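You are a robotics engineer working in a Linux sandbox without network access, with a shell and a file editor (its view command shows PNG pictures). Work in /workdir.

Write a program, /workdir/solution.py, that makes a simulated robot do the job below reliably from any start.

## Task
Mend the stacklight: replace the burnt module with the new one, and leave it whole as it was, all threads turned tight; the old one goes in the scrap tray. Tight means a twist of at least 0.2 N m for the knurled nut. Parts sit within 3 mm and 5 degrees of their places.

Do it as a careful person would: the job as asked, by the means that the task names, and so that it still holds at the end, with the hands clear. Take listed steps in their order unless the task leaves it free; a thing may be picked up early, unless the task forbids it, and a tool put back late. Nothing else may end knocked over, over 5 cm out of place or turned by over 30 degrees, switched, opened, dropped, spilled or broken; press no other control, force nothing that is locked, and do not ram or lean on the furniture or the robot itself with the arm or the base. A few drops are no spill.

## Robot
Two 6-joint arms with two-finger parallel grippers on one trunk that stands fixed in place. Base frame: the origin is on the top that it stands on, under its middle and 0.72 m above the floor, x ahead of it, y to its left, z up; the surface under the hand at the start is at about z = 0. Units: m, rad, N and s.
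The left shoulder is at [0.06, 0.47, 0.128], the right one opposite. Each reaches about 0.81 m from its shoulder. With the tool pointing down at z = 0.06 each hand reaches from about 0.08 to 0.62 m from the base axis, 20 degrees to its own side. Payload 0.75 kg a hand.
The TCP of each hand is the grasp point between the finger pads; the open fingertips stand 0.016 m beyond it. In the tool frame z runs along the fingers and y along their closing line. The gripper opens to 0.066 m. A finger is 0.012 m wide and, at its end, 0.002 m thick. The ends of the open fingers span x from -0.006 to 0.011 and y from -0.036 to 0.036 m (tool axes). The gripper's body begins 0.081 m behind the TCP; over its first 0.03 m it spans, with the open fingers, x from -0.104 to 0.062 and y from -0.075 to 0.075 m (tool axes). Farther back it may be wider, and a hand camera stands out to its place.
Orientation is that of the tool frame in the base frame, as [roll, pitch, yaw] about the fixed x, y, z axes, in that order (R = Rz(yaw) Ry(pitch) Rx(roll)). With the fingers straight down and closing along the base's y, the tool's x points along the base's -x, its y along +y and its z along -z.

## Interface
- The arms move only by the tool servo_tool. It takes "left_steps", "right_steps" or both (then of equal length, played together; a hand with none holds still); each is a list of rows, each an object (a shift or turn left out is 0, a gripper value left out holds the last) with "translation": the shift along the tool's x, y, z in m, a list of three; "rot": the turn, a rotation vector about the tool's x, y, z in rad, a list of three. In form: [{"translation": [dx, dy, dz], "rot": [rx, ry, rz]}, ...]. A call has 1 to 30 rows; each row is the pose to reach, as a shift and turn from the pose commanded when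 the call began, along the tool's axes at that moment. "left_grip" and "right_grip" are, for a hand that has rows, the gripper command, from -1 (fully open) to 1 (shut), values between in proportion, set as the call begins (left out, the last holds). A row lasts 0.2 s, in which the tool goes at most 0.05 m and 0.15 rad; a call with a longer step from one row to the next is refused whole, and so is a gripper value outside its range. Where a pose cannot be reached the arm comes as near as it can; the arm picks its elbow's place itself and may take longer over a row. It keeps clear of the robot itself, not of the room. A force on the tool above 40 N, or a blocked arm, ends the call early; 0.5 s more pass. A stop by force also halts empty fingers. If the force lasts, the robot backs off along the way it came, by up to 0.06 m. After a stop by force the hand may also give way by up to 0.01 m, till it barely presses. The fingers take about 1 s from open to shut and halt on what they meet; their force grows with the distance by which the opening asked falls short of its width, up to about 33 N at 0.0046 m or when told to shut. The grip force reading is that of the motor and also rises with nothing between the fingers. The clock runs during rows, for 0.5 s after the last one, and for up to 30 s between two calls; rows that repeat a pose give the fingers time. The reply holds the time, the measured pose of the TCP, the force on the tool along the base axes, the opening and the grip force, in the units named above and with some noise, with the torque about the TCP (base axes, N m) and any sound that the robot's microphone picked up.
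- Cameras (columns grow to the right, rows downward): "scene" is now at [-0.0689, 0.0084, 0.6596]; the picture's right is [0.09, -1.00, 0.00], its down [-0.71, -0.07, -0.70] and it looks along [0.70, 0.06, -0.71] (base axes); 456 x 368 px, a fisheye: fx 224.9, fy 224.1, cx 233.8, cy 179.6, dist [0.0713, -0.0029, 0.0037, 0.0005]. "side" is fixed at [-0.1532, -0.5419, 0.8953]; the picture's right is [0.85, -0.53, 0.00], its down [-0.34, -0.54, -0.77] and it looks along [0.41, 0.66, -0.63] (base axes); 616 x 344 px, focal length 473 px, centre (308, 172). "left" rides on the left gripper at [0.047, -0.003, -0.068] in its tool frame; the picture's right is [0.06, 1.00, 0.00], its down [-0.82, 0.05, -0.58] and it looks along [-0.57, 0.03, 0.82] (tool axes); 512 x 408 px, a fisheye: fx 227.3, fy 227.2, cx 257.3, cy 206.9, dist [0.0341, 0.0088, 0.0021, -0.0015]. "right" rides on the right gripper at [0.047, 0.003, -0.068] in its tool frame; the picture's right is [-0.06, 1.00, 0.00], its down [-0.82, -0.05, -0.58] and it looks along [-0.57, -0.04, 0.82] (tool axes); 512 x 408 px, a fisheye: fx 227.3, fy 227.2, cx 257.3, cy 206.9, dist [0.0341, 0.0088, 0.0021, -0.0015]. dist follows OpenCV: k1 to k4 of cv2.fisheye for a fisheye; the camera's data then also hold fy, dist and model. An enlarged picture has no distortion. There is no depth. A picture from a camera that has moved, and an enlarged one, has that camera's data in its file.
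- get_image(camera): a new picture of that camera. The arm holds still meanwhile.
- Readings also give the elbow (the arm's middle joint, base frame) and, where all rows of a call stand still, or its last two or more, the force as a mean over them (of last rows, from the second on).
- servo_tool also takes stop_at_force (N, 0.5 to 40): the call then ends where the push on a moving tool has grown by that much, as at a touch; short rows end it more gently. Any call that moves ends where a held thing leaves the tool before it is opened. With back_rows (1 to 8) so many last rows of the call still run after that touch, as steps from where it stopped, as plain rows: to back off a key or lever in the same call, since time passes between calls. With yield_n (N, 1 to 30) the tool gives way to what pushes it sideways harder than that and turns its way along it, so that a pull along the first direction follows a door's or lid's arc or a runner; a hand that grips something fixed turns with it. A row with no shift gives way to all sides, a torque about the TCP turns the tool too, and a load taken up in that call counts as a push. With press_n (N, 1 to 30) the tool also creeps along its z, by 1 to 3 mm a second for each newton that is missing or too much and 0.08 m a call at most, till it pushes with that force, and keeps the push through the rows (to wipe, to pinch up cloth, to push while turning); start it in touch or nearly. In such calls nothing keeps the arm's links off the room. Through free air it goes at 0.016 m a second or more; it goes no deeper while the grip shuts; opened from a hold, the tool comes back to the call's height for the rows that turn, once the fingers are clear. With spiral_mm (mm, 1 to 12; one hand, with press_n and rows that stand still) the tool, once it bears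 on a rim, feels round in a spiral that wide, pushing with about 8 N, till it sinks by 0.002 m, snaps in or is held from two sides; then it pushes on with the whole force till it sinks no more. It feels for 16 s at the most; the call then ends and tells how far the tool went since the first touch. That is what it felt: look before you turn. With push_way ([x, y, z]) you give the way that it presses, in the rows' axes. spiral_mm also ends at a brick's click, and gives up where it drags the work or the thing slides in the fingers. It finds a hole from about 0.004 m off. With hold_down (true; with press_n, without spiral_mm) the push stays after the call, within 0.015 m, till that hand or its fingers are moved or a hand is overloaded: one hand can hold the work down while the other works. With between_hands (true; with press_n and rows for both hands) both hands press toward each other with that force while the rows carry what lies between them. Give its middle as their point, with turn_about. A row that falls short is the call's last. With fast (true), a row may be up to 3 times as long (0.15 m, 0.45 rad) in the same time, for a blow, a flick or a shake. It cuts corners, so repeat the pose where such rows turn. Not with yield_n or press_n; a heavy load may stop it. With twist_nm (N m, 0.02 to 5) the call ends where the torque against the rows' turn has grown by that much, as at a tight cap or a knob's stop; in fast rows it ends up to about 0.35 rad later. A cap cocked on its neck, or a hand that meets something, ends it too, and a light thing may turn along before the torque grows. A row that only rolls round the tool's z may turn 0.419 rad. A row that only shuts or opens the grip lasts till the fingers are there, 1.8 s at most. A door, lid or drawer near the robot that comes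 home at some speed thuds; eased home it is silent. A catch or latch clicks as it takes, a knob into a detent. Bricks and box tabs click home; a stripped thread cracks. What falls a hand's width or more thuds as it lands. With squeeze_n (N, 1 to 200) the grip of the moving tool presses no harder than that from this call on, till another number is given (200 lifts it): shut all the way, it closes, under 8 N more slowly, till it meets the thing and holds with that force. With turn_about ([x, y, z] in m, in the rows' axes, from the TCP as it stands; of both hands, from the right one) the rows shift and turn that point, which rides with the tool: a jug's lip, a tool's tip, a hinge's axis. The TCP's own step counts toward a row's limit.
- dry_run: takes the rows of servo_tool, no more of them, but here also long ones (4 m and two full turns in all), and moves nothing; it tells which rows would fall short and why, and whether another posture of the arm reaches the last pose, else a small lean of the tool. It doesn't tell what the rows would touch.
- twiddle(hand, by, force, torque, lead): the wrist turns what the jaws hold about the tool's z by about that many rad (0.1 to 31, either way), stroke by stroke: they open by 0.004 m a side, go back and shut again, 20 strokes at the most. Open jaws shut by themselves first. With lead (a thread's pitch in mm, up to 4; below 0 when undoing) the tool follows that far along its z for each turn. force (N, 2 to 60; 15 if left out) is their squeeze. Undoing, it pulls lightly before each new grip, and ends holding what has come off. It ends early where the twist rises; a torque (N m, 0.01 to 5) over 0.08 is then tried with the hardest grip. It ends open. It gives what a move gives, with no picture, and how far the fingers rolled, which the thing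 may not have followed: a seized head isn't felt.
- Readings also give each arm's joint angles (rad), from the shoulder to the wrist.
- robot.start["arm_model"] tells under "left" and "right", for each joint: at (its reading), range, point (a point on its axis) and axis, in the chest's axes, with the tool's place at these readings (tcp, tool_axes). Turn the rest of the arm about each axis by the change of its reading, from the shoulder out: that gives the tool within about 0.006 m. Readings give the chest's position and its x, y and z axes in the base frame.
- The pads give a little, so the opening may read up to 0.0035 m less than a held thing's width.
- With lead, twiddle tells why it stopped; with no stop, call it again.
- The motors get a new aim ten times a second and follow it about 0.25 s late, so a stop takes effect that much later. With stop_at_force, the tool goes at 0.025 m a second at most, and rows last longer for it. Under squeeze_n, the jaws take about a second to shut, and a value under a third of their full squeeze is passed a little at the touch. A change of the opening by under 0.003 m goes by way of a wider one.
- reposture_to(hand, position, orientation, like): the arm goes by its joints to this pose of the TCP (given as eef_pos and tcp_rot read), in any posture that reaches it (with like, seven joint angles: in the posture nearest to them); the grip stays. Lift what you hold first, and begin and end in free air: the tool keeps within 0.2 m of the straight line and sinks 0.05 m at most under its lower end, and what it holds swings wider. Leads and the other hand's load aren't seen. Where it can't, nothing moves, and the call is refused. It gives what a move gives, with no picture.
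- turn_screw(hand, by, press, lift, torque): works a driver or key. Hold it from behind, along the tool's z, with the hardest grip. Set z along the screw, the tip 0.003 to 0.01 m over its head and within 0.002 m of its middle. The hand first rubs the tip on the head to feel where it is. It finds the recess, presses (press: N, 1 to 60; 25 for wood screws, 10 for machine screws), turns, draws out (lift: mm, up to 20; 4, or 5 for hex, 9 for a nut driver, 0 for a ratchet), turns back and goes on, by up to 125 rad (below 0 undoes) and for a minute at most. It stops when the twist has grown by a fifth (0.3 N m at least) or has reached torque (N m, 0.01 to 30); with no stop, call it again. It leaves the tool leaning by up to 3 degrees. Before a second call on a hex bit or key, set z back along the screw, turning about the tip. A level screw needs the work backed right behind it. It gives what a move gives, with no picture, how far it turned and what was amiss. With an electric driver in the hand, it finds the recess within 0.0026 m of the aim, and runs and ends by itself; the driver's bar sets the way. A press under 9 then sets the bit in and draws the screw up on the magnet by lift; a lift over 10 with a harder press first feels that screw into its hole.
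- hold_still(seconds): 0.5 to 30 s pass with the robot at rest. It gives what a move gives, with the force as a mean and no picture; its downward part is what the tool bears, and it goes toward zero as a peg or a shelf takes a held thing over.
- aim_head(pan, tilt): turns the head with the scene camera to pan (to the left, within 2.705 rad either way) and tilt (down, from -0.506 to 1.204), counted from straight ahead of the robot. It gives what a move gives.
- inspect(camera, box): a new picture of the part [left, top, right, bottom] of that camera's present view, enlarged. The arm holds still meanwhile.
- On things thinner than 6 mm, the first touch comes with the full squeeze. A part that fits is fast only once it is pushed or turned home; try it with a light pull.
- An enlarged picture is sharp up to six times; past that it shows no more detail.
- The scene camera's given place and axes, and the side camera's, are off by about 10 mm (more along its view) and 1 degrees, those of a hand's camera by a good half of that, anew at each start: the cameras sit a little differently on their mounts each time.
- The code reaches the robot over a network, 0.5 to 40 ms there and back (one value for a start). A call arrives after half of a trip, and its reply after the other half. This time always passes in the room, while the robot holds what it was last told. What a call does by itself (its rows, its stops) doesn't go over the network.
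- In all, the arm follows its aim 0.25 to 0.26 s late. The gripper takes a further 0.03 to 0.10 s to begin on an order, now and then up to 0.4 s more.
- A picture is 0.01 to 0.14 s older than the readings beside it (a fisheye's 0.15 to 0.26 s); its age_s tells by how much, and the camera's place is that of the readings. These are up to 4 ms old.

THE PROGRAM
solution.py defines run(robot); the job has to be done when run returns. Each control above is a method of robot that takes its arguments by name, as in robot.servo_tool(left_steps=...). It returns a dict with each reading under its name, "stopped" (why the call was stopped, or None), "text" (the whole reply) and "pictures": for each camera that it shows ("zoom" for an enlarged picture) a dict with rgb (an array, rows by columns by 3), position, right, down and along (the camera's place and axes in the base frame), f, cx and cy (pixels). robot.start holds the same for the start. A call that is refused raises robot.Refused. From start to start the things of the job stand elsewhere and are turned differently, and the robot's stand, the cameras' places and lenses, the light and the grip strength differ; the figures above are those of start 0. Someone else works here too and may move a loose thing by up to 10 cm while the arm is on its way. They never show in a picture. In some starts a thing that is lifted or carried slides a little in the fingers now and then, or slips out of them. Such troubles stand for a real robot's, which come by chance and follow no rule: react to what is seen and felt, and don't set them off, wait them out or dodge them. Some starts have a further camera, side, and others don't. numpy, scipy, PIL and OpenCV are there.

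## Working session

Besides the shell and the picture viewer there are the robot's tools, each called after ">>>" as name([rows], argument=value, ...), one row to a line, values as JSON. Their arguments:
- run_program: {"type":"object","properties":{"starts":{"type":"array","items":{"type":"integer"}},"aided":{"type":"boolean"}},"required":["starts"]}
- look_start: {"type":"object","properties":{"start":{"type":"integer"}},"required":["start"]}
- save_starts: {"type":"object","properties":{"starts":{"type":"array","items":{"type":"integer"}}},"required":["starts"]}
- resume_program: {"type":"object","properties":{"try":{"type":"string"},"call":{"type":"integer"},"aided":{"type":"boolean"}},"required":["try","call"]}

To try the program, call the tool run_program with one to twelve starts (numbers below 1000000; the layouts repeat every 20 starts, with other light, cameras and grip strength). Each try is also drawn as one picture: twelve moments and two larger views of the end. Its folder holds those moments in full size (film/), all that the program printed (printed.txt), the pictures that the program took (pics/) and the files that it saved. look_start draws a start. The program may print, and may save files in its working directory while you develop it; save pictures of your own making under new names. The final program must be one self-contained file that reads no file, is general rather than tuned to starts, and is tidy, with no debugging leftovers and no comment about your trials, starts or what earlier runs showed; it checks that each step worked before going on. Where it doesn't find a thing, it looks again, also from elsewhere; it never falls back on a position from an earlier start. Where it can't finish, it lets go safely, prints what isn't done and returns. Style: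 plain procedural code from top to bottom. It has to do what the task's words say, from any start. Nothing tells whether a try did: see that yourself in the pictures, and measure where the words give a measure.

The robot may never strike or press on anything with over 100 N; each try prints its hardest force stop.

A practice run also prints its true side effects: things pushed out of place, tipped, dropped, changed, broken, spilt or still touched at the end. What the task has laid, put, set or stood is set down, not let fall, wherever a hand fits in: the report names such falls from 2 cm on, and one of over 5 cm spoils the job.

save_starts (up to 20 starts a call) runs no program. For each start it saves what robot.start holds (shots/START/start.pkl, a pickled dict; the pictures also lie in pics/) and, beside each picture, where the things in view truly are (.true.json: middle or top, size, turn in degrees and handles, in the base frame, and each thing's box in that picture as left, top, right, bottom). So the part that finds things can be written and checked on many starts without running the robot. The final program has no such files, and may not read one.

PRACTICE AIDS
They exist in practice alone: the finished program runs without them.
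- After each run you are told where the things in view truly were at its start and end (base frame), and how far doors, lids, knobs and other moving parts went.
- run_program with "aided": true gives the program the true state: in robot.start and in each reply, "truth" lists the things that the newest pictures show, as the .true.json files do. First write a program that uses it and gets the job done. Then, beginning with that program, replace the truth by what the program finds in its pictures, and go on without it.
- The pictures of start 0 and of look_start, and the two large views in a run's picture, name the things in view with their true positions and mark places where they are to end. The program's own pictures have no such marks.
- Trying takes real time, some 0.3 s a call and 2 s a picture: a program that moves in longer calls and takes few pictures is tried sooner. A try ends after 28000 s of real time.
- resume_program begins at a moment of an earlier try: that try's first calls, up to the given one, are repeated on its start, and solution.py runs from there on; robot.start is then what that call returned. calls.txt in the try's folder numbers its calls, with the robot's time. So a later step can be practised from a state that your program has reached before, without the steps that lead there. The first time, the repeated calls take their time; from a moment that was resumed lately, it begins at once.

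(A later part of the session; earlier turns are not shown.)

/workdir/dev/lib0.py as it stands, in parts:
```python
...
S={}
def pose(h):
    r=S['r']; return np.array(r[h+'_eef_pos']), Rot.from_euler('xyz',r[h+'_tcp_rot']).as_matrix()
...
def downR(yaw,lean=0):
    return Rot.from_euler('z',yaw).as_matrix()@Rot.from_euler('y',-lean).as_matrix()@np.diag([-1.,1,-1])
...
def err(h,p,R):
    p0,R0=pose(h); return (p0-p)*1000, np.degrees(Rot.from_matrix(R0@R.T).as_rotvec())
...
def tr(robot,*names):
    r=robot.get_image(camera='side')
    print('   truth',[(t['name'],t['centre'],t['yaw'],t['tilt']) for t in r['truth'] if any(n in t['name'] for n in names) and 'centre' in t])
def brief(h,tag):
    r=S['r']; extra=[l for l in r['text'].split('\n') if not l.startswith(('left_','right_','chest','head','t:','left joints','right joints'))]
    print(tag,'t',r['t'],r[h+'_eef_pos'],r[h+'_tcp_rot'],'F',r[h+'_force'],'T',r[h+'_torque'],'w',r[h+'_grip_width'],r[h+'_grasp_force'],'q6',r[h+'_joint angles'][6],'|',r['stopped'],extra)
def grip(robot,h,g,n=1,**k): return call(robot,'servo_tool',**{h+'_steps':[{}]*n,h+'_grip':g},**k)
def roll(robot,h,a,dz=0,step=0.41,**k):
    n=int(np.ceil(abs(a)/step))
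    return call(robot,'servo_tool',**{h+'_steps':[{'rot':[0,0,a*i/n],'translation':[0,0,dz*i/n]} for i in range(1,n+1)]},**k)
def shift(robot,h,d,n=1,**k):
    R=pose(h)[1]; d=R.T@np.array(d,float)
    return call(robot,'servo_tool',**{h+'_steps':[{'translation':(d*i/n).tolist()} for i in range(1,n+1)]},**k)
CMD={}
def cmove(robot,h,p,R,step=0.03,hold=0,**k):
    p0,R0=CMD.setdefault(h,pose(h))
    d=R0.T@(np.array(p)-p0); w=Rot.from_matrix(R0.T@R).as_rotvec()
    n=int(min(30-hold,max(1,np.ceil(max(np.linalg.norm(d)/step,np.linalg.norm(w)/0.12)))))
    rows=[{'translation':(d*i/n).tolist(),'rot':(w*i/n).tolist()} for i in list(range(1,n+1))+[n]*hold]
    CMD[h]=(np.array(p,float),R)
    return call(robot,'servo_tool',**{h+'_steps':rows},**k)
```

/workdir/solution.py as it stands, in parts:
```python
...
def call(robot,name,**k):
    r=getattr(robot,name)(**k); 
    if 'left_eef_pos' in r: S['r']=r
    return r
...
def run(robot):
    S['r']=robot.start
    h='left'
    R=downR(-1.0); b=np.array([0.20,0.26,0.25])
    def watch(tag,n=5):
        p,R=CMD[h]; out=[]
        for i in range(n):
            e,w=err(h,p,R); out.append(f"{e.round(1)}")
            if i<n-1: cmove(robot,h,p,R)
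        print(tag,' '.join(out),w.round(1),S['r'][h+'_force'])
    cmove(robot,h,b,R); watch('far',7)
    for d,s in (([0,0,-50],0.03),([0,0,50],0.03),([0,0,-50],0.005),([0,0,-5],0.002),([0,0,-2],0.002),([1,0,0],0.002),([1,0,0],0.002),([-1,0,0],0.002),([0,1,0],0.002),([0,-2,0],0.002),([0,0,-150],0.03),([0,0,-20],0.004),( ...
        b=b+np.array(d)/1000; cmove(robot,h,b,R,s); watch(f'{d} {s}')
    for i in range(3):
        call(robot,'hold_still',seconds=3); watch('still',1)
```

>>> run_program(starts=[8])

```text
start 8: the program ran to its end; ended at 75 s after 80 calls; force stops 0; side effects: none; picture: runs/009_start8/film.png
truly, at the start (base frame, m): green module middle [0.316, 0.24, 0.086], turned -90.0 degrees; new module middle [0.184, 0.086, 0.016], turned -101.0 degrees; red module middle [0.316, 0.24, 0.15], turned -90.0 degrees; buzzer module middle [0.316, 0.24, 0.177], turned -90.0 degrees; stacklight cover middle [0.316, 0.24, 0.193], turned -90.0 degrees; knurled nut middle [0.316, 0.24, 0.21], turned -90.0 degrees; burnt module middle [0.316, 0.24, 0.118], turned -90.0 degrees; scrap tray top [0.391, 0.085, 0.004], turned -90.0 degrees; thumb nut middle [0.266, -0.33, 0.011], turned -90.0 degrees; flanged bush middle [0.291, -0.248, 0.018], turned -90.0 degrees; flanged bush middle [0.291, -0.192, 0.018], turned -90.0 degrees; socket middle [0.066, 0.18, 0.014], turned -96.0 degrees; gear set leaflet middle [0.665, -0.39, 0.133], turned -90.0 degrees
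truly, at the end (base frame, m): green module middle [0.316, 0.24, 0.086], turned -90.0 degrees; new module middle [0.184, 0.086, 0.016], turned -101.0 degrees; red module middle [0.316, 0.24, 0.15], turned -90.0 degrees; buzzer module middle [0.316, 0.24, 0.177], turned -90.0 degrees; stacklight cover middle [0.316, 0.24, 0.193], turned -90.0 degrees; knurled nut middle [0.316, 0.24, 0.21], turned -90.0 degrees; burnt module middle [0.316, 0.24, 0.118], turned -90.0 degrees; scrap tray top [0.391, 0.085, 0.004], turned -90.0 degrees; socket middle [0.066, 0.18, 0.014], turned -96.0 degrees; scrap tray middle [0.391, 0.085, 0.018], turned -90.0 degrees; thumb nut middle [0.266, -0.33, 0.011], turned -90.0 degrees; flanged bush middle [0.291, -0.08, 0.018], turned -90.0 degrees; stacklight leaflet middle [0.586, 0.147, 0.133], turned -89.0 degrees; flanged bush middle [0.291, -0.248, 0.018], turned -90.0 degrees; flanged bush middle [0.291, -0.192, 0.018], turned -90.0 degrees; flanged bush middle [0.291, -0.136, 0.018], turned -90.0 degrees
far [-1.3  0.2  1.5] [-1.4  0.2  1.1] [-1.4  0.2  1. ] [-1.5  0.3  0.8] [-1.5  0.3  0.6] [-1.5  0.3  0.5] [-1.5  0.3  0.4] [-0.1 -0.2  0.4] [-0.1, 0.4, 3.2]
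[0, 0, -50] 0.03 [ 0.8 -0.8  4. ] [ 0.7 -0.6  3. ] [ 0.6 -0.6  2.9] [ 0.6 -0.5  2.8] [ 0.5 -0.5  2.6] [-0.2 -0.2  0.1] [-0.1, 0.7, 3.2]
[0, 0, 50] 0.03 [-0.9  1.  -4.5] [-0.7  0.9 -3.9] [-0.7  0.9 -3.8] [-0.7  0.8 -3.6] [-0.7  0.8 -3.4] [0.5 0.2 0.1] [-0.3, 1.2, -4.0]
[0, 0, -50] 0.005 [ 0.7 -0.1  1.2] [ 0.6 -0.1  1. ] [0.6 0.  0.8] [0.6 0.  0.7] [ 0.4 -0.2  0.6] [-0.2 -0.2  0.1] [1.2, -0.4, 2.4]
[0, 0, -5] 0.002 [ 0.9 -0.5  2.1] [ 0.8 -0.4  2. ] [ 0.8 -0.4  1.8] [ 0.8 -0.3  1.7] [ 0.7 -0.3  1.6] [-0.1 -0.3  0.1] [-0.2, -0.5, 3.7]
[0, 0, -2] 0.002 [-0.1 -0.9  2.3] [-0.1 -0.9  2.2] [-0.2 -0.9  2. ] [-0.2 -0.8  1.9] [-0.2 -0.8  1.8] [-0.1 -0.3  0.1] [0.0, -0.1, 4.6]
[1, 0, 0] 0.002 [-1.  -0.6  1.6] [-1.1 -0.6  1.5] [-1.1 -0.6  1.4] [-1.1 -0.5  1.3] [-1.1 -0.5  1.2] [-0.1 -0.3  0.1] [0.4, 0.4, 2.2]
[1, 0, 0] 0.002 [-0.7  0.5  0.7] [-0.6  0.7  0.6] [-0.6  0.7  0.5] [-0.6  0.8  0.4] [-0.6  0.8  0.4] [-0.1 -0.3  0.1] [0.0, 0.7, 0.9]
[-1, 0, 0] 0.002 [0.3 0.7 0.2] [0.3 0.7 0.2] [0.3 0.7 0.2] [0.3 0.7 0.1] [0.3 0.7 0.1] [-0.1 -0.3  0.1] [-0.7, 1.9, 0.5]
[0, 1, 0] 0.002 [ 0.2 -0.3  0. ] [ 0.2 -0.3 -0.1] [ 0.2 -0.2 -0.1] [ 0.2 -0.2 -0.2] [ 0.1 -0.2 -0.3] [ 0.  -0.2  0.1] [0.6, -1.9, 2.1]
[0, -2, 0] 0.002 [-0.2  1.6 -0.9] [-0.2  1.5 -0.9] [-0.2  1.5 -0.9] [-0.1  1.4 -0.9] [-0.1  1.4 -0.8] [ 0.1 -0.2  0.1] [-1.6, 3.4, -0.8]
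[0, 0, -150] 0.03 [ 2.9 -2.3  3.3] [ 2.7 -2.   2.8] [ 2.6 -1.9  2.6] [ 2.6 -1.9  2.5] [ 2.5 -1.8  2.4] [-0.2 -0.5  0.2] [0.6, -0.7, 4.0]
[0, 0, -20] 0.004 [ 2.7 -1.8  3. ] [ 2.7 -1.8  2.8] [ 2.6 -1.7  2.7] [ 2.5 -1.6  2.6] [ 2.5 -1.5  2.5] [-0.2 -0.4  0.1] [-0.1, -0.5, 3.4]
[20, 0, 0] 0.004 [-1.   1.1  0.5] [-0.9  1.   0.5] [-0.8  0.9  0.6] [-0.7  0.8  0.7] [-0.6  0.7  0.7] [ 0.  -0.2 -0. ] [-3.8, 4.9, -0.5]
[0, 20, 0] 0.004 [ 1.1 -0.3 -1.4] [ 1.  -0.2 -1.4] [ 0.9 -0.1 -1.4] [ 0.9 -0.1 -1.4] [ 0.8  0.  -1.5] [ 0.4  0.  -0. ] [4.6, -6.3, -2.7]
still [ 0.7  0.1 -1.3] [0.4 0.1 0.1] [3.3, -4.5, -3.4]
still [ 0.6  0.3 -1.3] [0.4 0.1 0.1] [3.1, -3.6, -1.5]
still [ 0.6  0.4 -1.2] [0.3 0.1 0.1] [2.7, -3.5, -3.0]
```

```bash
cd /workdir; head -6 runs/009_start8/printed.txt
```

```text
far [-1.3  0.2  1.5] [-1.4  0.2  1.1] [-1.4  0.2  1. ] [-1.5  0.3  0.8] [-1.5  0.3  0.6] [-1.5  0.3  0.5] [-1.5  0.3  0.4] [-0.1 -0.2  0.4] [-0.1, 0.4, 3.2]
[0, 0, -50] 0.03 [ 0.8 -0.8  4. ] [ 0.7 -0.6  3. ] [ 0.6 -0.6  2.9] [ 0.6 -0.5  2.8] [ 0.5 -0.5  2.6] [-0.2 -0.2  0.1] [-0.1, 0.7, 3.2]
[0, 0, 50] 0.03 [-0.9  1.  -4.5] [-0.7  0.9 -3.9] [-0.7  0.9 -3.8] [-0.7  0.8 -3.6] [-0.7  0.8 -3.4] [0.5 0.2 0.1] [-0.3, 1.2, -4.0]
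[0, 0, -50] 0.005 [ 0.7 -0.1  1.2] [ 0.6 -0.1  1. ] [0.6 0.  0.8] [0.6 0.  0.7] [ 0.4 -0.2  0.6] [-0.2 -0.2  0.1] [1.2, -0.4, 2.4]
[0, 0, -5] 0.002 [ 0.9 -0.5  2.1] [ 0.8 -0.4  2. ] [ 0.8 -0.4  1.8] [ 0.8 -0.3  1.7] [ 0.7 -0.3  1.6] [-0.1 -0.3  0.1] [-0.2, -0.5, 3.7]
[0, 0, -2] 0.002 [-0.1 -0.9  2.3] [-0.1 -0.9  2.2] [-0.2 -0.9  2. ] [-0.2 -0.8  1.9] [-0.2 -0.8  1.8] [-0.1 -0.3  0.1] [0.0, -0.1, 4.6]
```

```bash
cd /workdir; python3 - <<'E'
s=open('solution.py').read()
s=s.replace("b=np.array([0.20,0.26,0.25])","b=np.array([0.20,0.36,0.25])")
s=s.replace("(([0,0,-50],0.03),([0,0,50],0.03),([0,0,-50],0.005),([0,0,-5],0.002),([0,0,-2],0.002),([1,0,0],0.002),([1,0,0],0.002),([-1,0,0],0.002),([0,1,0],0.002),([0,-2,0],0.002),([0,0,-150],0.03),([0,0,-20],0.004),([20,0,0],0.004),([0,20,0],0.004))","(([150,0,0],0.03),([0,0,-50],0.03),([0,0,50],0.03),([0,0,-50],0.005),([0,0,-2],0.002),([1,0,0],0.002),([0,-2,0],0.002),([-50,0,-150],0.03))")
s=s.replace("watch('far',7)","watch('far')").replace("for i in range(3):\n        call(robot,'hold_still'","for i in range(1):\n        call(robot,'hold_still'")
s+="    for i in range(40): print(' '*30)\n"
open('solution.py','w').write(s)
E
```

```text
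(no output)
```

>>> run_program(starts=[0,1,2,20])

```text
start 0: the program ran to its end; ended at 42 s after 46 calls; force stops 0; side effects: none; picture: runs/010_start0/film.png
truly, at the start (base frame, m): green module middle [0.266, 0.14, 0.086], turned -90.0 degrees; new module middle [0.15, 0.075, 0.016], turned 59.0 degrees; red module middle [0.266, 0.14, 0.15], turned -90.0 degrees; buzzer module middle [0.266, 0.14, 0.177], turned -90.0 degrees; stacklight cover middle [0.266, 0.14, 0.193], turned -90.0 degrees; knurled nut middle [0.266, 0.14, 0.21], turned -90.0 degrees; burnt module middle [0.266, 0.14, 0.118], turned -90.0 degrees; scrap tray top [0.341, -0.015, 0.004], turned -90.0 degrees; thumb nut middle [0.216, -0.43, 0.011], turned -90.0 degrees; flanged bush middle [0.241, -0.348, 0.018], turned -90.0 degrees; flanged bush middle [0.241, -0.292, 0.018], turned -90.0 degrees; ring gear middle [0.386, -0.27, 0.012], turned -90.0 degrees; gear set leaflet middle [0.615, -0.49, 0.133], turned -90.0 degrees; flanged bush middle [0.241, -0.236, 0.018], turned -90.0 degrees; flanged bush middle [0.241, -0.18, 0.018], turned -90.0 degrees; stacklight leaflet middle [0.559, 0.063, 0.133], turned -90.0 degrees
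truly, at the end (base frame, m): green module middle [0.266, 0.14, 0.086], turned -90.0 degrees; new module middle [0.15, 0.075, 0.016], turned 59.0 degrees; red module middle [0.266, 0.14, 0.15], turned -90.0 degrees; buzzer module middle [0.266, 0.14, 0.177], turned -90.0 degrees; stacklight cover middle [0.266, 0.14, 0.193], turned -90.0 degrees; knurled nut middle [0.266, 0.14, 0.21], turned -90.0 degrees; burnt module middle [0.266, 0.14, 0.118], turned -90.0 degrees; scrap tray top [0.341, -0.015, 0.004], turned -90.0 degrees; thumb nut middle [0.216, -0.43, 0.011], turned -90.0 degrees; flanged bush middle [0.241, -0.348, 0.018], turned -90.0 degrees; flanged bush middle [0.241, -0.292, 0.018], turned -90.0 degrees; scrap tray middle [0.341, -0.015, 0.018], turned -90.0 degrees; ring gear middle [0.386, -0.27, 0.012], turned -90.0 degrees; stacklight leaflet middle [0.559, 0.063, 0.133], turned -90.0 degrees; gear set leaflet middle [0.615, -0.49, 0.133], turned -90.0 degrees; flanged bush middle [0.241, -0.236, 0.018], turned -90.0 degrees
far [0.7 0.7 0.8] [0.5 0.7 0.4] [0.5 0.7 0.3] [0.5 0.7 0.2] [0.4 0.7 0.1] [ 0.1 -0.   0. ] [3.2, -2.3, 4.2]
[150, 0, 0] 0.03 [-4.3  1.3 -0.6] [-3.6  1.  -0.3] [-3.5  1.  -0.2] [-3.3  0.9 -0.1] [-3.2  0.9  0. ] [0.  0.3 0.1] [-6.2, 1.9, -3.3]
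[0, 0, -50] 0.03 [-0.3 -0.1  4.4] [-0.6 -0.3  3.6] [-0.7 -0.2  3.5] [-0.7 -0.2  3.3] [-0.7 -0.2  3.2] [-0.1 -0.2 -0. ] [0.7, -0.5, 3.4]
[0, 0, 50] 0.03 [-1.6  0.1 -3.8] [-1.8  0.1 -2.7] [-1.7  0.1 -2.5] [-1.7  0.1 -2.4] [-1.6  0.1 -2.3] [0.  0.3 0. ] [-2.9, 0.3, -5.1]
[0, 0, -50] 0.005 [ 0.  -0.3  3.5] [-0.1 -0.3  2.7] [-0.1 -0.3  2.5] [-0.2 -0.3  2.4] [-0.2 -0.3  2.2] [-0.2 -0.2  0. ] [-0.2, -0.2, 4.0]
[0, 0, -2] 0.002 [-0.2 -0.2  3. ] [-0.2 -0.2  2.8] [-0.3 -0.2  2.7] [-0.3 -0.2  2.6] [-0.3 -0.1  2.1] [-0.2 -0.2 -0. ] [-0.3, -0.2, 3.8]
[1, 0, 0] 0.002 [-1.3 -0.2  1.7] [-1.3 -0.2  1.6] [-1.4 -0.1  1.7] [-1.4 -0.1  1.7] [-1.4 -0.1  1.6] [-0.1 -0.1 -0. ] [-1.4, 1.0, 1.8]
[0, -2, 0] 0.002 [-1.3  1.9  1.2] [-1.3  1.8  1.2] [-1.2  1.8  1.2] [-1.2  1.8  1.2] [-1.2  1.8  1.2] [-0.1  0.  -0. ] [-2.9, 1.5, 0.2]
[-50, 0, -150] 0.03 [ 2.7 -0.5  4.5] [ 2.7 -0.6  4. ] [ 2.6 -0.6  3.6] [ 2.5 -0.5  3.4] [ 2.5 -0.5  3.3] [-0.2 -0.4  0.1] [0.2, 0.3, 4.0]
still [ 2.2 -0.5  3. ] [-0.3 -0.3  0.1] [-0.5, 0.5, 3.4]

start 1: the program ran to its end; ended at 43 s after 46 calls; force stops 0; side effects: none; picture: runs/010_start1/film.png
truly, at the start (base frame, m): green module middle [0.266, 0.24, 0.086], turned -90.0 degrees; new module middle [0.301, 0.299, 0.016], turned -46.0 degrees; red module middle [0.266, 0.24, 0.15], turned -90.0 degrees; buzzer module middle [0.266, 0.24, 0.177], turned -90.0 degrees; stacklight cover middle [0.266, 0.24, 0.193], turned -90.0 degrees; knurled nut middle [0.266, 0.24, 0.21], turned -90.0 degrees; burnt module middle [0.266, 0.24, 0.118], turned -90.0 degrees; scrap tray top [0.341, 0.085, 0.004], turned -90.0 degrees; thumb nut middle [0.216, -0.33, 0.011], turned -90.0 degrees; flanged bush middle [0.241, -0.248, 0.018], turned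 -90.0 degrees; gear set leaflet middle [0.615, -0.39, 0.133], turned -90.0 degrees; stacklight leaflet middle [0.58, 0.278, 0.133], turned -88.0 degrees; flanged bush middle [0.241, -0.192, 0.018], turned -90.0 degrees; ring gear middle [0.386, -0.17, 0.012], turned -90.0 degrees; scrap tray middle [0.341, 0.085, 0.018], turned -90.0 degrees
truly, at the end (base frame, m): green module middle [0.266, 0.24, 0.086], turned -90.0 degrees; new module middle [0.301, 0.299, 0.016], turned -46.0 degrees; red module middle [0.266, 0.24, 0.15], turned -90.0 degrees; buzzer module middle [0.266, 0.24, 0.177], turned -90.0 degrees; stacklight cover middle [0.266, 0.24, 0.193], turned -90.0 degrees; knurled nut middle [0.266, 0.24, 0.21], turned -90.0 degrees; burnt module middle [0.266, 0.24, 0.118], turned -90.0 degrees; scrap tray top [0.341, 0.085, 0.004], turned -90.0 degrees; scrap tray middle [0.341, 0.085, 0.018], turned -90.0 degrees; stacklight leaflet middle [0.58, 0.278, 0.133], turned -88.0 degrees; socket middle [0.016, 0.18, 0.014], turned -96.0 degrees; thumb nut middle [0.216, -0.33, 0.011], turned -90.0 degrees; flanged bush middle [0.241, -0.248, 0.018], turned -90.0 degrees; gear set leaflet middle [0.615, -0.39, 0.133], turned -90.0 degrees; flanged bush middle [0.241, -0.192, 0.018], turned -90.0 degrees; ring gear middle [0.386, -0.17, 0.012], turned -90.0 degrees
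far [1.7 0.4 0.9] [1.3 0.1 0.7] [1.2 0.1 0.6] [1.2 0.1 0.5] [1.1 0.3 0.6] [ 0.1 -0.   0.3] [4.3, -2.8, 3.5]
[150, 0, 0] 0.03 [-4.8  1.4 -1.6] [-3.9  1.1 -1. ] [-3.7  1.1 -0.9] [-3.6  1.  -0.8] [-3.5  1.  -0.8] [-0.   0.1  0.2] [-5.3, 1.7, -2.8]
[0, 0, -50] 0.03 [-1.   0.3  3.7] [-0.6  0.2  2.7] [-0.6  0.2  2.6] [-0.7  0.2  2.4] [-0.7  0.3  2.3] [-0.2 -0.4  0.1] [-0.4, 0.6, 3.8]
[0, 0, 50] 0.03 [-1.1  0.7 -4.2] [-1.   0.7 -3.7] [-0.9  0.7 -3.3] [-0.8  0.6 -3.2] [-0.8  0.6 -3.1] [-0.   0.1  0.2] [-3.7, 1.0, -2.8]
[0, 0, -50] 0.005 [-0.7  0.3  2.4] [-0.6  0.2  2.2] [-0.6  0.3  2.1] [-0.6  0.3  1.9] [-0.9  0.2  1.8] [-0.3 -0.3  0.1] [0.1, -0.7, 2.9]
[0, 0, -2] 0.002 [-0.6  0.1  3.6] [-0.5  0.   3.3] [-0.4  0.2  3.3] [-0.4  0.2  3.2] [-0.4  0.2  3.1] [-0.3 -0.3  0.1] [-0.1, 0.2, 3.4]
[1, 0, 0] 0.002 [-0.9  0.2  2.1] [-0.9  0.3  1.9] [-0.9  0.3  1.8] [-0.9  0.3  1.7] [-0.9  0.3  1.6] [-0.2 -0.2  0.2] [-1.7, -0.8, 2.3]
[0, -2, 0] 0.002 [-0.9  2.1  1.4] [-0.9  2.   1.4] [-0.9  2.   1.3] [-0.8  2.   1.3] [-0.8  2.   1.3] [-0.3 -0.1  0.2] [-2.9, 1.7, 0.0]
[-50, 0, -150] 0.03 [ 1.7 -1.2  3.2] [ 1.2 -1.   2.3] [ 1.1 -1.   2.1] [ 1. -1.  2.] [ 1.  -1.   1.9] [-0.4 -0.4  0.1] [1.8, -0.3, 4.0]
still [ 0.5 -1.3  1.6] [-0.3 -0.3  0.1] [0.1, 0.2, 4.0]

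start 2: the program ran to its end; ended at 42 s after 46 calls; force stops 0; side effects: none; picture: runs/010_start2/film.png
truly, at the start (base frame, m): green module middle [0.266, 0.14, 0.086], turned -90.0 degrees; new module middle [0.322, 0.098, 0.016], turned 20.0 degrees; red module middle [0.266, 0.14, 0.15], turned -90.0 degrees; buzzer module middle [0.266, 0.14, 0.177], turned -90.0 degrees; stacklight cover middle [0.266, 0.14, 0.193], turned -90.0 degrees; knurled nut middle [0.266, 0.14, 0.21], turned -90.0 degrees; burnt module middle [0.266, 0.14, 0.118], turned -90.0 degrees; scrap tray top [0.192, -0.009, 0.004], turned 148.0 degrees; thumb nut middle [0.216, -0.43, 0.011], turned -90.0 degrees; flanged bush middle [0.241, -0.348, 0.018], turned -90.0 degrees; flanged bush middle [0.241, -0.292, 0.018], turned -90.0 degrees; ring gear middle [0.386, -0.27, 0.012], turned -90.0 degrees; gear set leaflet middle [0.615, -0.49, 0.133], turned -90.0 degrees; flanged bush middle [0.241, -0.236, 0.018], turned -90.0 degrees; flanged bush middle [0.241, -0.18, 0.018], turned -90.0 degrees; stacklight leaflet middle [0.568, 0.115, 0.133], turned -77.0 degrees
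truly, at the end (base frame, m): green module middle [0.266, 0.14, 0.086], turned -90.0 degrees; new module middle [0.322, 0.098, 0.016], turned 20.0 degrees; red module middle [0.266, 0.14, 0.15], turned -90.0 degrees; buzzer module middle [0.266, 0.14, 0.177], turned -90.0 degrees; stacklight cover middle [0.266, 0.14, 0.193], turned -90.0 degrees; knurled nut middle [0.266, 0.14, 0.21], turned -90.0 degrees; burnt module middle [0.266, 0.14, 0.118], turned -90.0 degrees; scrap tray top [0.192, -0.009, 0.004], turned 148.0 degrees; thumb nut middle [0.216, -0.43, 0.011], turned -90.0 degrees; flanged bush middle [0.241, -0.348, 0.018], turned -90.0 degrees; stacklight leaflet middle [0.568, 0.115, 0.133], turned -77.0 degrees; flanged bush middle [0.241, -0.292, 0.018], turned -90.0 degrees; ring gear middle [0.386, -0.27, 0.012], turned -90.0 degrees; scrap tray middle [0.192, -0.009, 0.018], turned 148.0 degrees; gear set leaflet middle [0.615, -0.49, 0.133], turned -90.0 degrees; flanged bush middle [0.241, -0.236, 0.018], turned -90.0 degrees
.6 0.6] [ 1.1  1.7 -0.2] [ 1.1  1.7 -0.3] [ 1.   1.8 -0.4] [ 1.   1.8 -0.4] [-0.   0.1  0.2] [2.7, -4.0, 4.2]
[150, 0, 0] 0.03 [-4.2 -0.9 -1.4] [-2.9 -1.5 -1.3] [-2.8 -1.5 -1.2] [-2.7 -1.6 -1.1] [-2.6 -1.6 -1. ] [-0.1  0.4 -0. ] [-6.5, 1.8, -3.7]
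[0, 0, -50] 0.03 [-0.8 -1.6  4.3] [-0.8 -1.5  3.8] [-1.2 -1.5  3.7] [-1.2 -1.5  3.5] [-1.2 -1.4  3.4] [-0.2 -0.2 -0. ] [0.8, -0.8, 4.1]
[0, 0, 50] 0.03 [-0.1 -1.4 -0.8] [ 0.1 -1.5 -0.3] [-0.1 -1.6 -0.1] [ 0.  -1.6  0. ] [ 0.  -1.6  0. ] [-0.2  0.1  0. ] [-4.7, 1.7, -4.9]
[0, 0, -50] 0.005 [-0.4 -0.9  3.4] [-0.7 -0.9  2.6] [-0.8 -0.9  2.5] [-0.8 -0.8  2.4] [-0.8 -0.8  2.3] [-0.1  0.   0. ] [2.2, -1.0, 4.1]
[0, 0, -2] 0.002 [-0.4 -0.1  2.9] [-0.5 -0.1  2.8] [-0.5  0.   2.6] [-0.5  0.   2.5] [-0.6  0.   2.4] [-0.2 -0.   0. ] [1.3, -1.2, 3.3]
[1, 0, 0] 0.002 [-1.3  0.1  2.3] [-1.3  0.2  2.2] [-1.3  0.2  2.1] [-1.3  0.2  2. ] [-1.3  0.2  1.9] [-0.2 -0.   0. ] [-0.2, -0.1, 2.9]
[0, -2, 0] 0.002 [-1.   1.5  0.9] [-1.   1.4  0.9] [-0.9  1.4  0.9] [-0.9  1.4  0.9] [-0.9  1.4  0.8] [-0.2  0.1 -0.1] [-2.3, 1.0, 0.4]
[-50, 0, -150] 0.03 [ 0.6 -1.5  2.8] [ 0.5 -1.5  2.4] [ 0.7 -1.6  2.2] [ 0.6 -1.5  2.1] [ 0.5 -1.5  2. ] [-0.3 -0.3  0. ] [1.0, -0.3, 3.7]
still [ 0.1 -1.3  1.5] [-0.3 -0.2  0. ] [-0.2, 1.4, 3.7]

start 20: the program ran to its end; ended at 43 s after 46 calls; force stops 0; side effects: none; picture: runs/010_start20/film.png
truly, at the start (base frame, m): green module middle [0.266, 0.14, 0.086], turned -90.0 degrees; new module middle [0.15, 0.075, 0.016], turned 59.0 degrees; red module middle [0.266, 0.14, 0.15], turned -90.0 degrees; buzzer module middle [0.266, 0.14, 0.177], turned -90.0 degrees; stacklight cover middle [0.266, 0.14, 0.193], turned -90.0 degrees; knurled nut middle [0.266, 0.14, 0.21], turned -90.0 degrees; burnt module middle [0.266, 0.14, 0.118], turned -90.0 degrees; scrap tray top [0.341, -0.015, 0.004], turned -90.0 degrees; thumb nut middle [0.216, -0.43, 0.011], turned -90.0 degrees; flanged bush middle [0.241, -0.348, 0.018],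 turned -90.0 degrees; flanged bush middle [0.241, -0.292, 0.018], turned -90.0 degrees; ring gear middle [0.386, -0.27, 0.012], turned -90.0 degrees; gear set leaflet middle [0.615, -0.49, 0.133], turned -90.0 degrees; flanged bush middle [0.241, -0.236, 0.018], turned -90.0 degrees; flanged bush middle [0.241, -0.18, 0.018], turned -90.0 degrees; stacklight leaflet middle [0.559, 0.063, 0.133], turned -90.0 degrees
truly, at the end (base frame, m): green module middle [0.266, 0.14, 0.086], turned -90.0 degrees; new module middle [0.15, 0.075, 0.016], turned 59.0 degrees; red module middle [0.266, 0.14, 0.15], turned -90.0 degrees; buzzer module middle [0.266, 0.14, 0.177], turned -90.0 degrees; stacklight cover middle [0.266, 0.14, 0.193], turned -90.0 degrees; knurled nut middle [0.266, 0.14, 0.21], turned -90.0 degrees; burnt module middle [0.266, 0.14, 0.118], turned -90.0 degrees; scrap tray top [0.341, -0.015, 0.004], turned -90.0 degrees; thumb nut middle [0.216, -0.43, 0.011], turned -90.0 degrees; flanged bush middle [0.241, -0.348, 0.018], turned -90.0 degrees; flanged bush middle [0.241, -0.292, 0.018], turned -90.0 degrees; scrap tray middle [0.341, -0.015, 0.018], turned -90.0 degrees; ring gear middle [0.386, -0.27, 0.012], turned -90.0 degrees; stacklight leaflet middle [0.559, 0.063, 0.133], turned -90.0 degrees; gear set leaflet middle [0.615, -0.49, 0.133], turned -90.0 degrees; flanged bush middle [0.241, -0.236, 0.018], turned -90.0 degrees
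.8 -1.8 -0.3] [-0.9 -1.  -0.9] [-0.9 -1.  -1. ] [-0.9 -0.9 -1.1] [-1.  -0.9 -1.1] [ 0.1  0.1 -0. ] [3.9, -3.9, 4.2]
[150, 0, 0] 0.03 [-3.4  0.6 -1.1] [-2.3  0.4 -1.1] [-2.2  0.4 -1. ] [-2.1  0.3 -0.9] [-2.   0.3 -0.9] [0.  0.3 0. ] [-6.2, 2.3, -3.1]
[0, 0, -50] 0.03 [ 0.7 -0.8  4.6] [ 0.8 -0.8  3.9] [ 0.7 -0.8  3.8] [ 0.7 -0.8  3.6] [ 0.7 -0.7  3.5] [-0.2 -0.2  0. ] [-0.3, -1.1, 4.0]
[0, 0, 50] 0.03 [-0.1 -0.4 -3. ] [ 0.  -0.6 -2.3] [ 0.  -0.6 -2.2] [ 0.1 -0.7 -2.1] [ 0.1 -0.7 -2. ] [-0.1  0.3  0. ] [-3.6, 1.0, -5.0]
[0, 0, -50] 0.005 [ 0.2 -0.3  2. ] [ 0.1 -0.3  1.8] [ 0.1 -0.2  1.6] [ 0.  -0.2  1.5] [ 0.2 -0.1  1.6] [-0.2  0.1  0. ] [1.6, 0.0, 3.6]
[0, 0, -2] 0.002 [-0.1  0.   1.7] [-0.1  0.   1.5] [-0.2  0.   1.4] [-0.2  0.   1.3] [-0.3  0.1  1.2] [-0.2  0.1  0. ] [1.6, -1.2, 2.9]
[1, 0, 0] 0.002 [-0.9 -0.3  1.2] [-0.9 -0.3  1.1] [-0.9 -0.3  1. ] [-0.9 -0.3  0.9] [-0.9 -0.3  0.8] [-0.3  0.   0. ] [-1.2, 0.9, 1.9]
[0, -2, 0] 0.002 [-1.   1.3  0.6] [-1.   1.3  0.6] [-1.   1.2  0.6] [-1.   1.2  0.5] [-0.9  1.1  0.5] [-0.3  0.   0. ] [-3.6, 1.0, 0.2]
[-50, 0, -150] 0.03 [ 1.5 -1.3  4.3] [ 1.3 -1.3  3.5] [ 1.2 -1.2  3.4] [ 1.1 -1.2  3.3] [ 1.  -1.2  3.2] [-0.4 -0.3 -0. ] [0.8, 1.0, 4.3]
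still [ 0.8 -1.3  2.8] [-0.4 -0.2 -0. ] [0.7, 0.8, 3.8]
```

```bash
cd /workdir; for i in 0 1 2 20; do echo == $i; head -10 runs/010_start$i/printed.txt | sed 's/  */ /g; s/\[ /[/g; s/ \]/]/g'; done
```

```text
== 0
far [0.7 0.7 0.8] [0.5 0.7 0.4] [0.5 0.7 0.3] [0.5 0.7 0.2] [0.4 0.7 0.1] [0.1 -0. 0.] [3.2, -2.3, 4.2]
[150, 0, 0] 0.03 [-4.3 1.3 -0.6] [-3.6 1. -0.3] [-3.5 1. -0.2] [-3.3 0.9 -0.1] [-3.2 0.9 0.] [0. 0.3 0.1] [-6.2, 1.9, -3.3]
[0, 0, -50] 0.03 [-0.3 -0.1 4.4] [-0.6 -0.3 3.6] [-0.7 -0.2 3.5] [-0.7 -0.2 3.3] [-0.7 -0.2 3.2] [-0.1 -0.2 -0.] [0.7, -0.5, 3.4]
[0, 0, 50] 0.03 [-1.6 0.1 -3.8] [-1.8 0.1 -2.7] [-1.7 0.1 -2.5] [-1.7 0.1 -2.4] [-1.6 0.1 -2.3] [0. 0.3 0.] [-2.9, 0.3, -5.1]
[0, 0, -50] 0.005 [0. -0.3 3.5] [-0.1 -0.3 2.7] [-0.1 -0.3 2.5] [-0.2 -0.3 2.4] [-0.2 -0.3 2.2] [-0.2 -0.2 0.] [-0.2, -0.2, 4.0]
[0, 0, -2] 0.002 [-0.2 -0.2 3.] [-0.2 -0.2 2.8] [-0.3 -0.2 2.7] [-0.3 -0.2 2.6] [-0.3 -0.1 2.1] [-0.2 -0.2 -0.] [-0.3, -0.2, 3.8]
[1, 0, 0] 0.002 [-1.3 -0.2 1.7] [-1.3 -0.2 1.6] [-1.4 -0.1 1.7] [-1.4 -0.1 1.7] [-1.4 -0.1 1.6] [-0.1 -0.1 -0.] [-1.4, 1.0, 1.8]
[0, -2, 0] 0.002 [-1.3 1.9 1.2] [-1.3 1.8 1.2] [-1.2 1.8 1.2] [-1.2 1.8 1.2] [-1.2 1.8 1.2] [-0.1 0. -0.] [-2.9, 1.5, 0.2]
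[-50, 0, -150] 0.03 [2.7 -0.5 4.5] [2.7 -0.6 4.] [2.6 -0.6 3.6] [2.5 -0.5 3.4] [2.5 -0.5 3.3] [-0.2 -0.4 0.1] [0.2, 0.3, 4.0]
still [2.2 -0.5 3.] [-0.3 -0.3 0.1] [-0.5, 0.5, 3.4]
== 1
far [1.7 0.4 0.9] [1.3 0.1 0.7] [1.2 0.1 0.6] [1.2 0.1 0.5] [1.1 0.3 0.6] [0.1 -0. 0.3] [4.3, -2.8, 3.5]
[150, 0, 0] 0.03 [-4.8 1.4 -1.6] [-3.9 1.1 -1.] [-3.7 1.1 -0.9] [-3.6 1. -0.8] [-3.5 1. -0.8] [-0. 0.1 0.2] [-5.3, 1.7, -2.8]
[0, 0, -50] 0.03 [-1. 0.3 3.7] [-0.6 0.2 2.7] [-0.6 0.2 2.6] [-0.7 0.2 2.4] [-0.7 0.3 2.3] [-0.2 -0.4 0.1] [-0.4, 0.6, 3.8]
[0, 0, 50] 0.03 [-1.1 0.7 -4.2] [-1. 0.7 -3.7] [-0.9 0.7 -3.3] [-0.8 0.6 -3.2] [-0.8 0.6 -3.1] [-0. 0.1 0.2] [-3.7, 1.0, -2.8]
[0, 0, -50] 0.005 [-0.7 0.3 2.4] [-0.6 0.2 2.2] [-0.6 0.3 2.1] [-0.6 0.3 1.9] [-0.9 0.2 1.8] [-0.3 -0.3 0.1] [0.1, -0.7, 2.9]
[0, 0, -2] 0.002 [-0.6 0.1 3.6] [-0.5 0. 3.3] [-0.4 0.2 3.3] [-0.4 0.2 3.2] [-0.4 0.2 3.1] [-0.3 -0.3 0.1] [-0.1, 0.2, 3.4]
[1, 0, 0] 0.002 [-0.9 0.2 2.1] [-0.9 0.3 1.9] [-0.9 0.3 1.8] [-0.9 0.3 1.7] [-0.9 0.3 1.6] [-0.2 -0.2 0.2] [-1.7, -0.8, 2.3]
[0, -2, 0] 0.002 [-0.9 2.1 1.4] [-0.9 2. 1.4] [-0.9 2. 1.3] [-0.8 2. 1.3] [-0.8 2. 1.3] [-0.3 -0.1 0.2] [-2.9, 1.7, 0.0]
[-50, 0, -150] 0.03 [1.7 -1.2 3.2] [1.2 -1. 2.3] [1.1 -1. 2.1] [1. -1. 2.] [1. -1. 1.9] [-0.4 -0.4 0.1] [1.8, -0.3, 4.0]
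still [0.5 -1.3 1.6] [-0.3 -0.3 0.1] [0.1, 0.2, 4.0]
== 2
far [1.5 1.6 0.6] [1.1 1.7 -0.2] [1.1 1.7 -0.3] [1. 1.8 -0.4] [1. 1.8 -0.4] [-0. 0.1 0.2] [2.7, -4.0, 4.2]
[150, 0, 0] 0.03 [-4.2 -0.9 -1.4] [-2.9 -1.5 -1.3] [-2.8 -1.5 -1.2] [-2.7 -1.6 -1.1] [-2.6 -1.6 -1.] [-0.1 0.4 -0.] [-6.5, 1.8, -3.7]
[0, 0, -50] 0.03 [-0.8 -1.6 4.3] [-0.8 -1.5 3.8] [-1.2 -1.5 3.7] [-1.2 -1.5 3.5] [-1.2 -1.4 3.4] [-0.2 -0.2 -0.] [0.8, -0.8, 4.1]
[0, 0, 50] 0.03 [-0.1 -1.4 -0.8] [0.1 -1.5 -0.3] [-0.1 -1.6 -0.1] [0. -1.6 0.] [0. -1.6 0.] [-0.2 0.1 0.] [-4.7, 1.7, -4.9]
[0, 0, -50] 0.005 [-0.4 -0.9 3.4] [-0.7 -0.9 2.6] [-0.8 -0.9 2.5] [-0.8 -0.8 2.4] [-0.8 -0.8 2.3] [-0.1 0. 0.] [2.2, -1.0, 4.1]
[0, 0, -2] 0.002 [-0.4 -0.1 2.9] [-0.5 -0.1 2.8] [-0.5 0. 2.6] [-0.5 0. 2.5] [-0.6 0. 2.4] [-0.2 -0. 0.] [1.3, -1.2, 3.3]
[1, 0, 0] 0.002 [-1.3 0.1 2.3] [-1.3 0.2 2.2] [-1.3 0.2 2.1] [-1.3 0.2 2.] [-1.3 0.2 1.9] [-0.2 -0. 0.] [-0.2, -0.1, 2.9]
[0, -2, 0] 0.002 [-1. 1.5 0.9] [-1. 1.4 0.9] [-0.9 1.4 0.9] [-0.9 1.4 0.9] [-0.9 1.4 0.8] [-0.2 0.1 -0.1] [-2.3, 1.0, 0.4]
[-50, 0, -150] 0.03 [0.6 -1.5 2.8] [0.5 -1.5 2.4] [0.7 -1.6 2.2] [0.6 -1.5 2.1] [0.5 -1.5 2.] [-0.3 -0.3 0.] [1.0, -0.3, 3.7]
still [0.1 -1.3 1.5] [-0.3 -0.2 0.] [-0.2, 1.4, 3.7]
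== 20
far [-0.8 -1.8 -0.3] [-0.9 -1. -0.9] [-0.9 -1. -1.] [-0.9 -0.9 -1.1] [-1. -0.9 -1.1] [0.1 0.1 -0.] [3.9, -3.9, 4.2]
[150, 0, 0] 0.03 [-3.4 0.6 -1.1] [-2.3 0.4 -1.1] [-2.2 0.4 -1.] [-2.1 0.3 -0.9] [-2. 0.3 -0.9] [0. 0.3 0.] [-6.2, 2.3, -3.1]
[0, 0, -50] 0.03 [0.7 -0.8 4.6] [0.8 -0.8 3.9] [0.7 -0.8 3.8] [0.7 -0.8 3.6] [0.7 -0.7 3.5] [-0.2 -0.2 0.] [-0.3, -1.1, 4.0]
[0, 0, 50] 0.03 [-0.1 -0.4 -3.] [0. -0.6 -2.3] [0. -0.6 -2.2] [0.1 -0.7 -2.1] [0.1 -0.7 -2.] [-0.1 0.3 0.] [-3.6, 1.0, -5.0]
[0, 0, -50] 0.005 [0.2 -0.3 2.] [0.1 -0.3 1.8] [0.1 -0.2 1.6] [0. -0.2 1.5] [0.2 -0.1 1.6] [-0.2 0.1 0.] [1.6, 0.0, 3.6]
[0, 0, -2] 0.002 [-0.1 0. 1.7] [-0.1 0. 1.5] [-0.2 0. 1.4] [-0.2 0. 1.3] [-0.3 0.1 1.2] [-0.2 0.1 0.] [1.6, -1.2, 2.9]
[1, 0, 0] 0.002 [-0.9 -0.3 1.2] [-0.9 -0.3 1.1] [-0.9 -0.3 1.] [-0.9 -0.3 0.9] [-0.9 -0.3 0.8] [-0.3 0. 0.] [-1.2, 0.9, 1.9]
[0, -2, 0] 0.002 [-1. 1.3 0.6] [-1. 1.3 0.6] [-1. 1.2 0.6] [-1. 1.2 0.5] [-0.9 1.1 0.5] [-0.3 0. 0.] [-3.6, 1.0, 0.2]
[-50, 0, -150] 0.03 [1.5 -1.3 4.3] [1.3 -1.3 3.5] [1.2 -1.2 3.4] [1.1 -1.2 3.3] [1. -1.2 3.2] [-0.4 -0.3 -0.] [0.8, 1.0, 4.3]
still [0.8 -1.3 2.8] [-0.4 -0.2 -0.] [0.7, 0.8, 3.8]
```

```bash
cd /workdir; cat dev/lib0.py > solution.py; cat >> solution.py <<'E'
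def run(robot):
    S['r']=robot.start
    h='left'
    R=downR(-1.013); b=np.array([0.266,0.14,0.30])
    def show(tag):
        e,w=err(h,b,R); c=(CMD[h][0]-b)*1000
        print(tag,'cmd',c.round(1).tolist(),'e',e.round(1).tolist(),w.round(2).tolist(),S['r'][h+'_force'])
    cmove(robot,h,b,R); show('far')
    for hold in (0,0,1,1,3):
        cmove(robot,h,b,R,hold=hold); show(f'hold{hold}')
    for i in range(4):
        cmove(robot,h,CMD[h][0]+(b-pose(h)[0]),R); show('pos int')
    for i in range(4):
        cmove(robot,h,CMD[h][0]+(b-pose(h)[0]),R@pose(h)[1].T@CMD[h][1]); show('all int')
    b=b+[0.001,0,0]
    for i in range(4):
        cmove(robot,h,CMD[h][0]+(b-pose(h)[0]),CMD[h][1]); show('pos int')
    for i in range(3):
        cmove(robot,h,CMD[h][0]+(b-pose(h)[0]),CMD[h][1],hold=1); show('pos int hold')
E
```

```text
(no output)
```

>>> run_program(starts=[0])

```text
start 0: the program ran to its end; ended at 18 s after 21 calls; force stops 0; side effects: none; picture: runs/011_start0/film.png
truly, at the start (base frame, m): green module middle [0.266, 0.14, 0.086], turned -90.0 degrees; new module middle [0.15, 0.075, 0.016], turned 59.0 degrees; red module middle [0.266, 0.14, 0.15], turned -90.0 degrees; buzzer module middle [0.266, 0.14, 0.177], turned -90.0 degrees; stacklight cover middle [0.266, 0.14, 0.193], turned -90.0 degrees; knurled nut middle [0.266, 0.14, 0.21], turned -90.0 degrees; burnt module middle [0.266, 0.14, 0.118], turned -90.0 degrees; scrap tray top [0.341, -0.015, 0.004], turned -90.0 degrees; thumb nut middle [0.216, -0.43, 0.011], turned -90.0 degrees; flanged bush middle [0.241, -0.348, 0.018], turned -90.0 degrees; flanged bush middle [0.241, -0.292, 0.018], turned -90.0 degrees; ring gear middle [0.386, -0.27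, 0.012], turned -90.0 degrees; gear set leaflet middle [0.615, -0.49, 0.133], turned -90.0 degrees; flanged bush middle [0.241, -0.236, 0.018], turned -90.0 degrees; flanged bush middle [0.241, -0.18, 0.018], turned -90.0 degrees; stacklight leaflet middle [0.559, 0.063, 0.133], turned -90.0 degrees
truly, at the end (base frame, m): green module middle [0.266, 0.14, 0.086], turned -90.0 degrees; new module middle [0.15, 0.075, 0.016], turned 59.0 degrees; red module middle [0.266, 0.14, 0.15], turned -90.0 degrees; buzzer module middle [0.266, 0.14, 0.177], turned -90.0 degrees; stacklight cover middle [0.266, 0.14, 0.193], turned -90.0 degrees; knurled nut middle [0.266, 0.14, 0.21], turned -90.0 degrees; burnt module middle [0.266, 0.14, 0.118], turned -90.0 degrees; scrap tray top [0.341, -0.015, 0.004], turned -90.0 degrees; thumb nut middle [0.216, -0.43, 0.011], turned -90.0 degrees; scrap tray middle [0.341, -0.015, 0.018], turned -90.0 degrees; flanged bush middle [0.241, -0.348, 0.018], turned -90.0 degrees; flanged bush middle [0.241, -0.292, 0.018], turned -90.0 degrees; stacklight leaflet middle [0.559, 0.063, 0.133], turned -90.0 degrees; ring gear middle [0.386, -0.27, 0.012], turned -90.0 degrees; socket middle [0.016, 0.08, 0.014], turned -96.0 degrees; gear set leaflet middle [0.615, -0.49, 0.133], turned -90.0 degrees
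far cmd [0.0, 0.0, 0.0] e [-1.5, 3.5, -0.3] [0.56, -0.03, 0.25] [-5.0, 8.7, -5.4]
hold0 cmd [0.0, 0.0, 0.0] e [-1.3, 3.2, -0.3] [0.56, -0.03, 0.25] [-4.3, 7.1, -4.5]
hold0 cmd [0.0, 0.0, 0.0] e [-1.3, 3.1, -0.2] [0.51, -0.06, 0.25] [-4.9, 7.3, -4.5]
hold1 cmd [0.0, 0.0, 0.0] e [-1.3, 3.0, -0.2] [0.51, -0.06, 0.25] [-4.5, 6.3, -4.5]
hold1 cmd [0.0, 0.0, 0.0] e [-1.2, 2.7, 0.0] [0.51, -0.06, 0.25] [-4.7, 7.1, -4.0]
hold3 cmd [0.0, 0.0, 0.0] e [-1.1, 2.5, 0.0] [0.51, -0.06, 0.25] [-3.4, 5.9, -4.0]
pos int cmd [1.1, -2.5, 0.0] e [0.2, 0.3, -0.3] [0.41, -0.12, 0.25] [-5.1, 9.3, -6.7]
pos int cmd [0.9, -2.8, 0.3] e [0.9, -0.5, 0.4] [0.24, -0.16, 0.19] [-5.0, 10.1, -8.4]
pos int cmd [0.0, -2.3, -0.1] e [0.9, -0.5, 0.5] [0.24, -0.16, 0.19] [-3.0, 5.4, -4.1]
pos int cmd [-0.9, -1.8, -0.6] e [0.4, -0.8, -0.1] [0.29, -0.13, 0.14] [3.5, -4.3, 5.9]
all int cmd [-1.3, -1.0, -0.5] e [0.0, -0.6, -0.9] [0.38, -0.07, 0.14] [4.0, -6.1, 5.7]
all int cmd [-1.3, -0.4, 0.4] e [0.2, -1.4, -3.1] [0.4, 0.01, -0.15] [5.7, -9.8, 6.6]
all int cmd [-1.5, 1.0, 3.5] e [-0.8, -2.0, -3.1] [0.05, 0.14, -0.26] [6.2, -9.5, 4.7]
all int cmd [-0.7, 3.0, 6.6] e [0.0, -0.2, -2.9] [0.29, 0.29, -0.03] [2.0, -1.8, -4.8]
pos int cmd [-0.7, 3.2, 9.5] e [-0.6, 0.5, 2.0] [-0.05, 0.08, -0.09] [-0.9, 0.5, -6.3]
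pos int cmd [-0.1, 2.7, 7.5] e [-0.5, 0.5, 2.5] [-0.05, 0.08, -0.15] [3.7, -4.7, 2.0]
pos int cmd [0.4, 2.2, 5.0] e [0.8, 0.3, 2.1] [-0.35, 0.02, -0.03] [5.7, -10.2, 6.9]
pos int cmd [-0.4, 1.9, 2.9] e [1.1, -0.3, -0.8] [-0.25, 0.08, -0.03] [6.6, -10.1, 6.6]
pos int hold cmd [-1.5, 2.2, 3.7] e [0.8, 0.2, -1.9] [-0.11, 0.17, -0.09] [7.3, -12.0, 6.5]
pos int hold cmd [-2.3, 2.0, 5.6] e [0.6, 0.2, -1.8] [-0.11, 0.17, -0.09] [2.4, -4.2, -2.3]
pos int hold cmd [-2.9, 1.8, 7.4] e [-0.8, 0.4, -0.5] [-0.01, 0.24, -0.09] [0.5, 0.3, -5.4]
```

```bash
cd /workdir; python3 - <<'E'
s=open('dev/lib0.py').read()
s=s.replace("'|',r['stopped'],extra)","'|',(r['stopped'] or '')[:70],[e for e in extra if not e.startswith('stop')])")
open('dev/lib0.py','w').write(s)
E
cat dev/lib0.py > solution.py; cat >> solution.py <<'E'
def run(robot):
    S['r']=robot.start
    h='left'
    shift(robot,h,[0.001,-0.001,-0.035],12,stop_at_force=5); brief(h,'down'); tr(robot,'knurled')
    grip(robot,h,-0.1); tr(robot,'knurled'); grip(robot,h,1)
    for i in range(12):
        r=roll(robot,h,5.4,0.00086,twist_nm=0.15); brief(h,'turn'); tr(robot,'knurled')
        if r['stopped']: break
        grip(robot,h,-0.1); roll(robot,h,-5.4); grip(robot,h,1)
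    grip(robot,h,-0.1); roll(robot,h,S['r']['left_joint angles'][6]-1.5); grip(robot,h,1)
    for i in range(10):
        roll(robot,h,0.1); r=S['r']; print('step',r['left_joint angles'][6],r['left_torque'][2],r['text'].split('\n')[-1][:50],[(t['yaw']) for t in robot.get_image(camera='side')['truth'] if 'knurled' in t['name']])
    grip(robot,h,-0.1)
E
```

```text
(no output)
```

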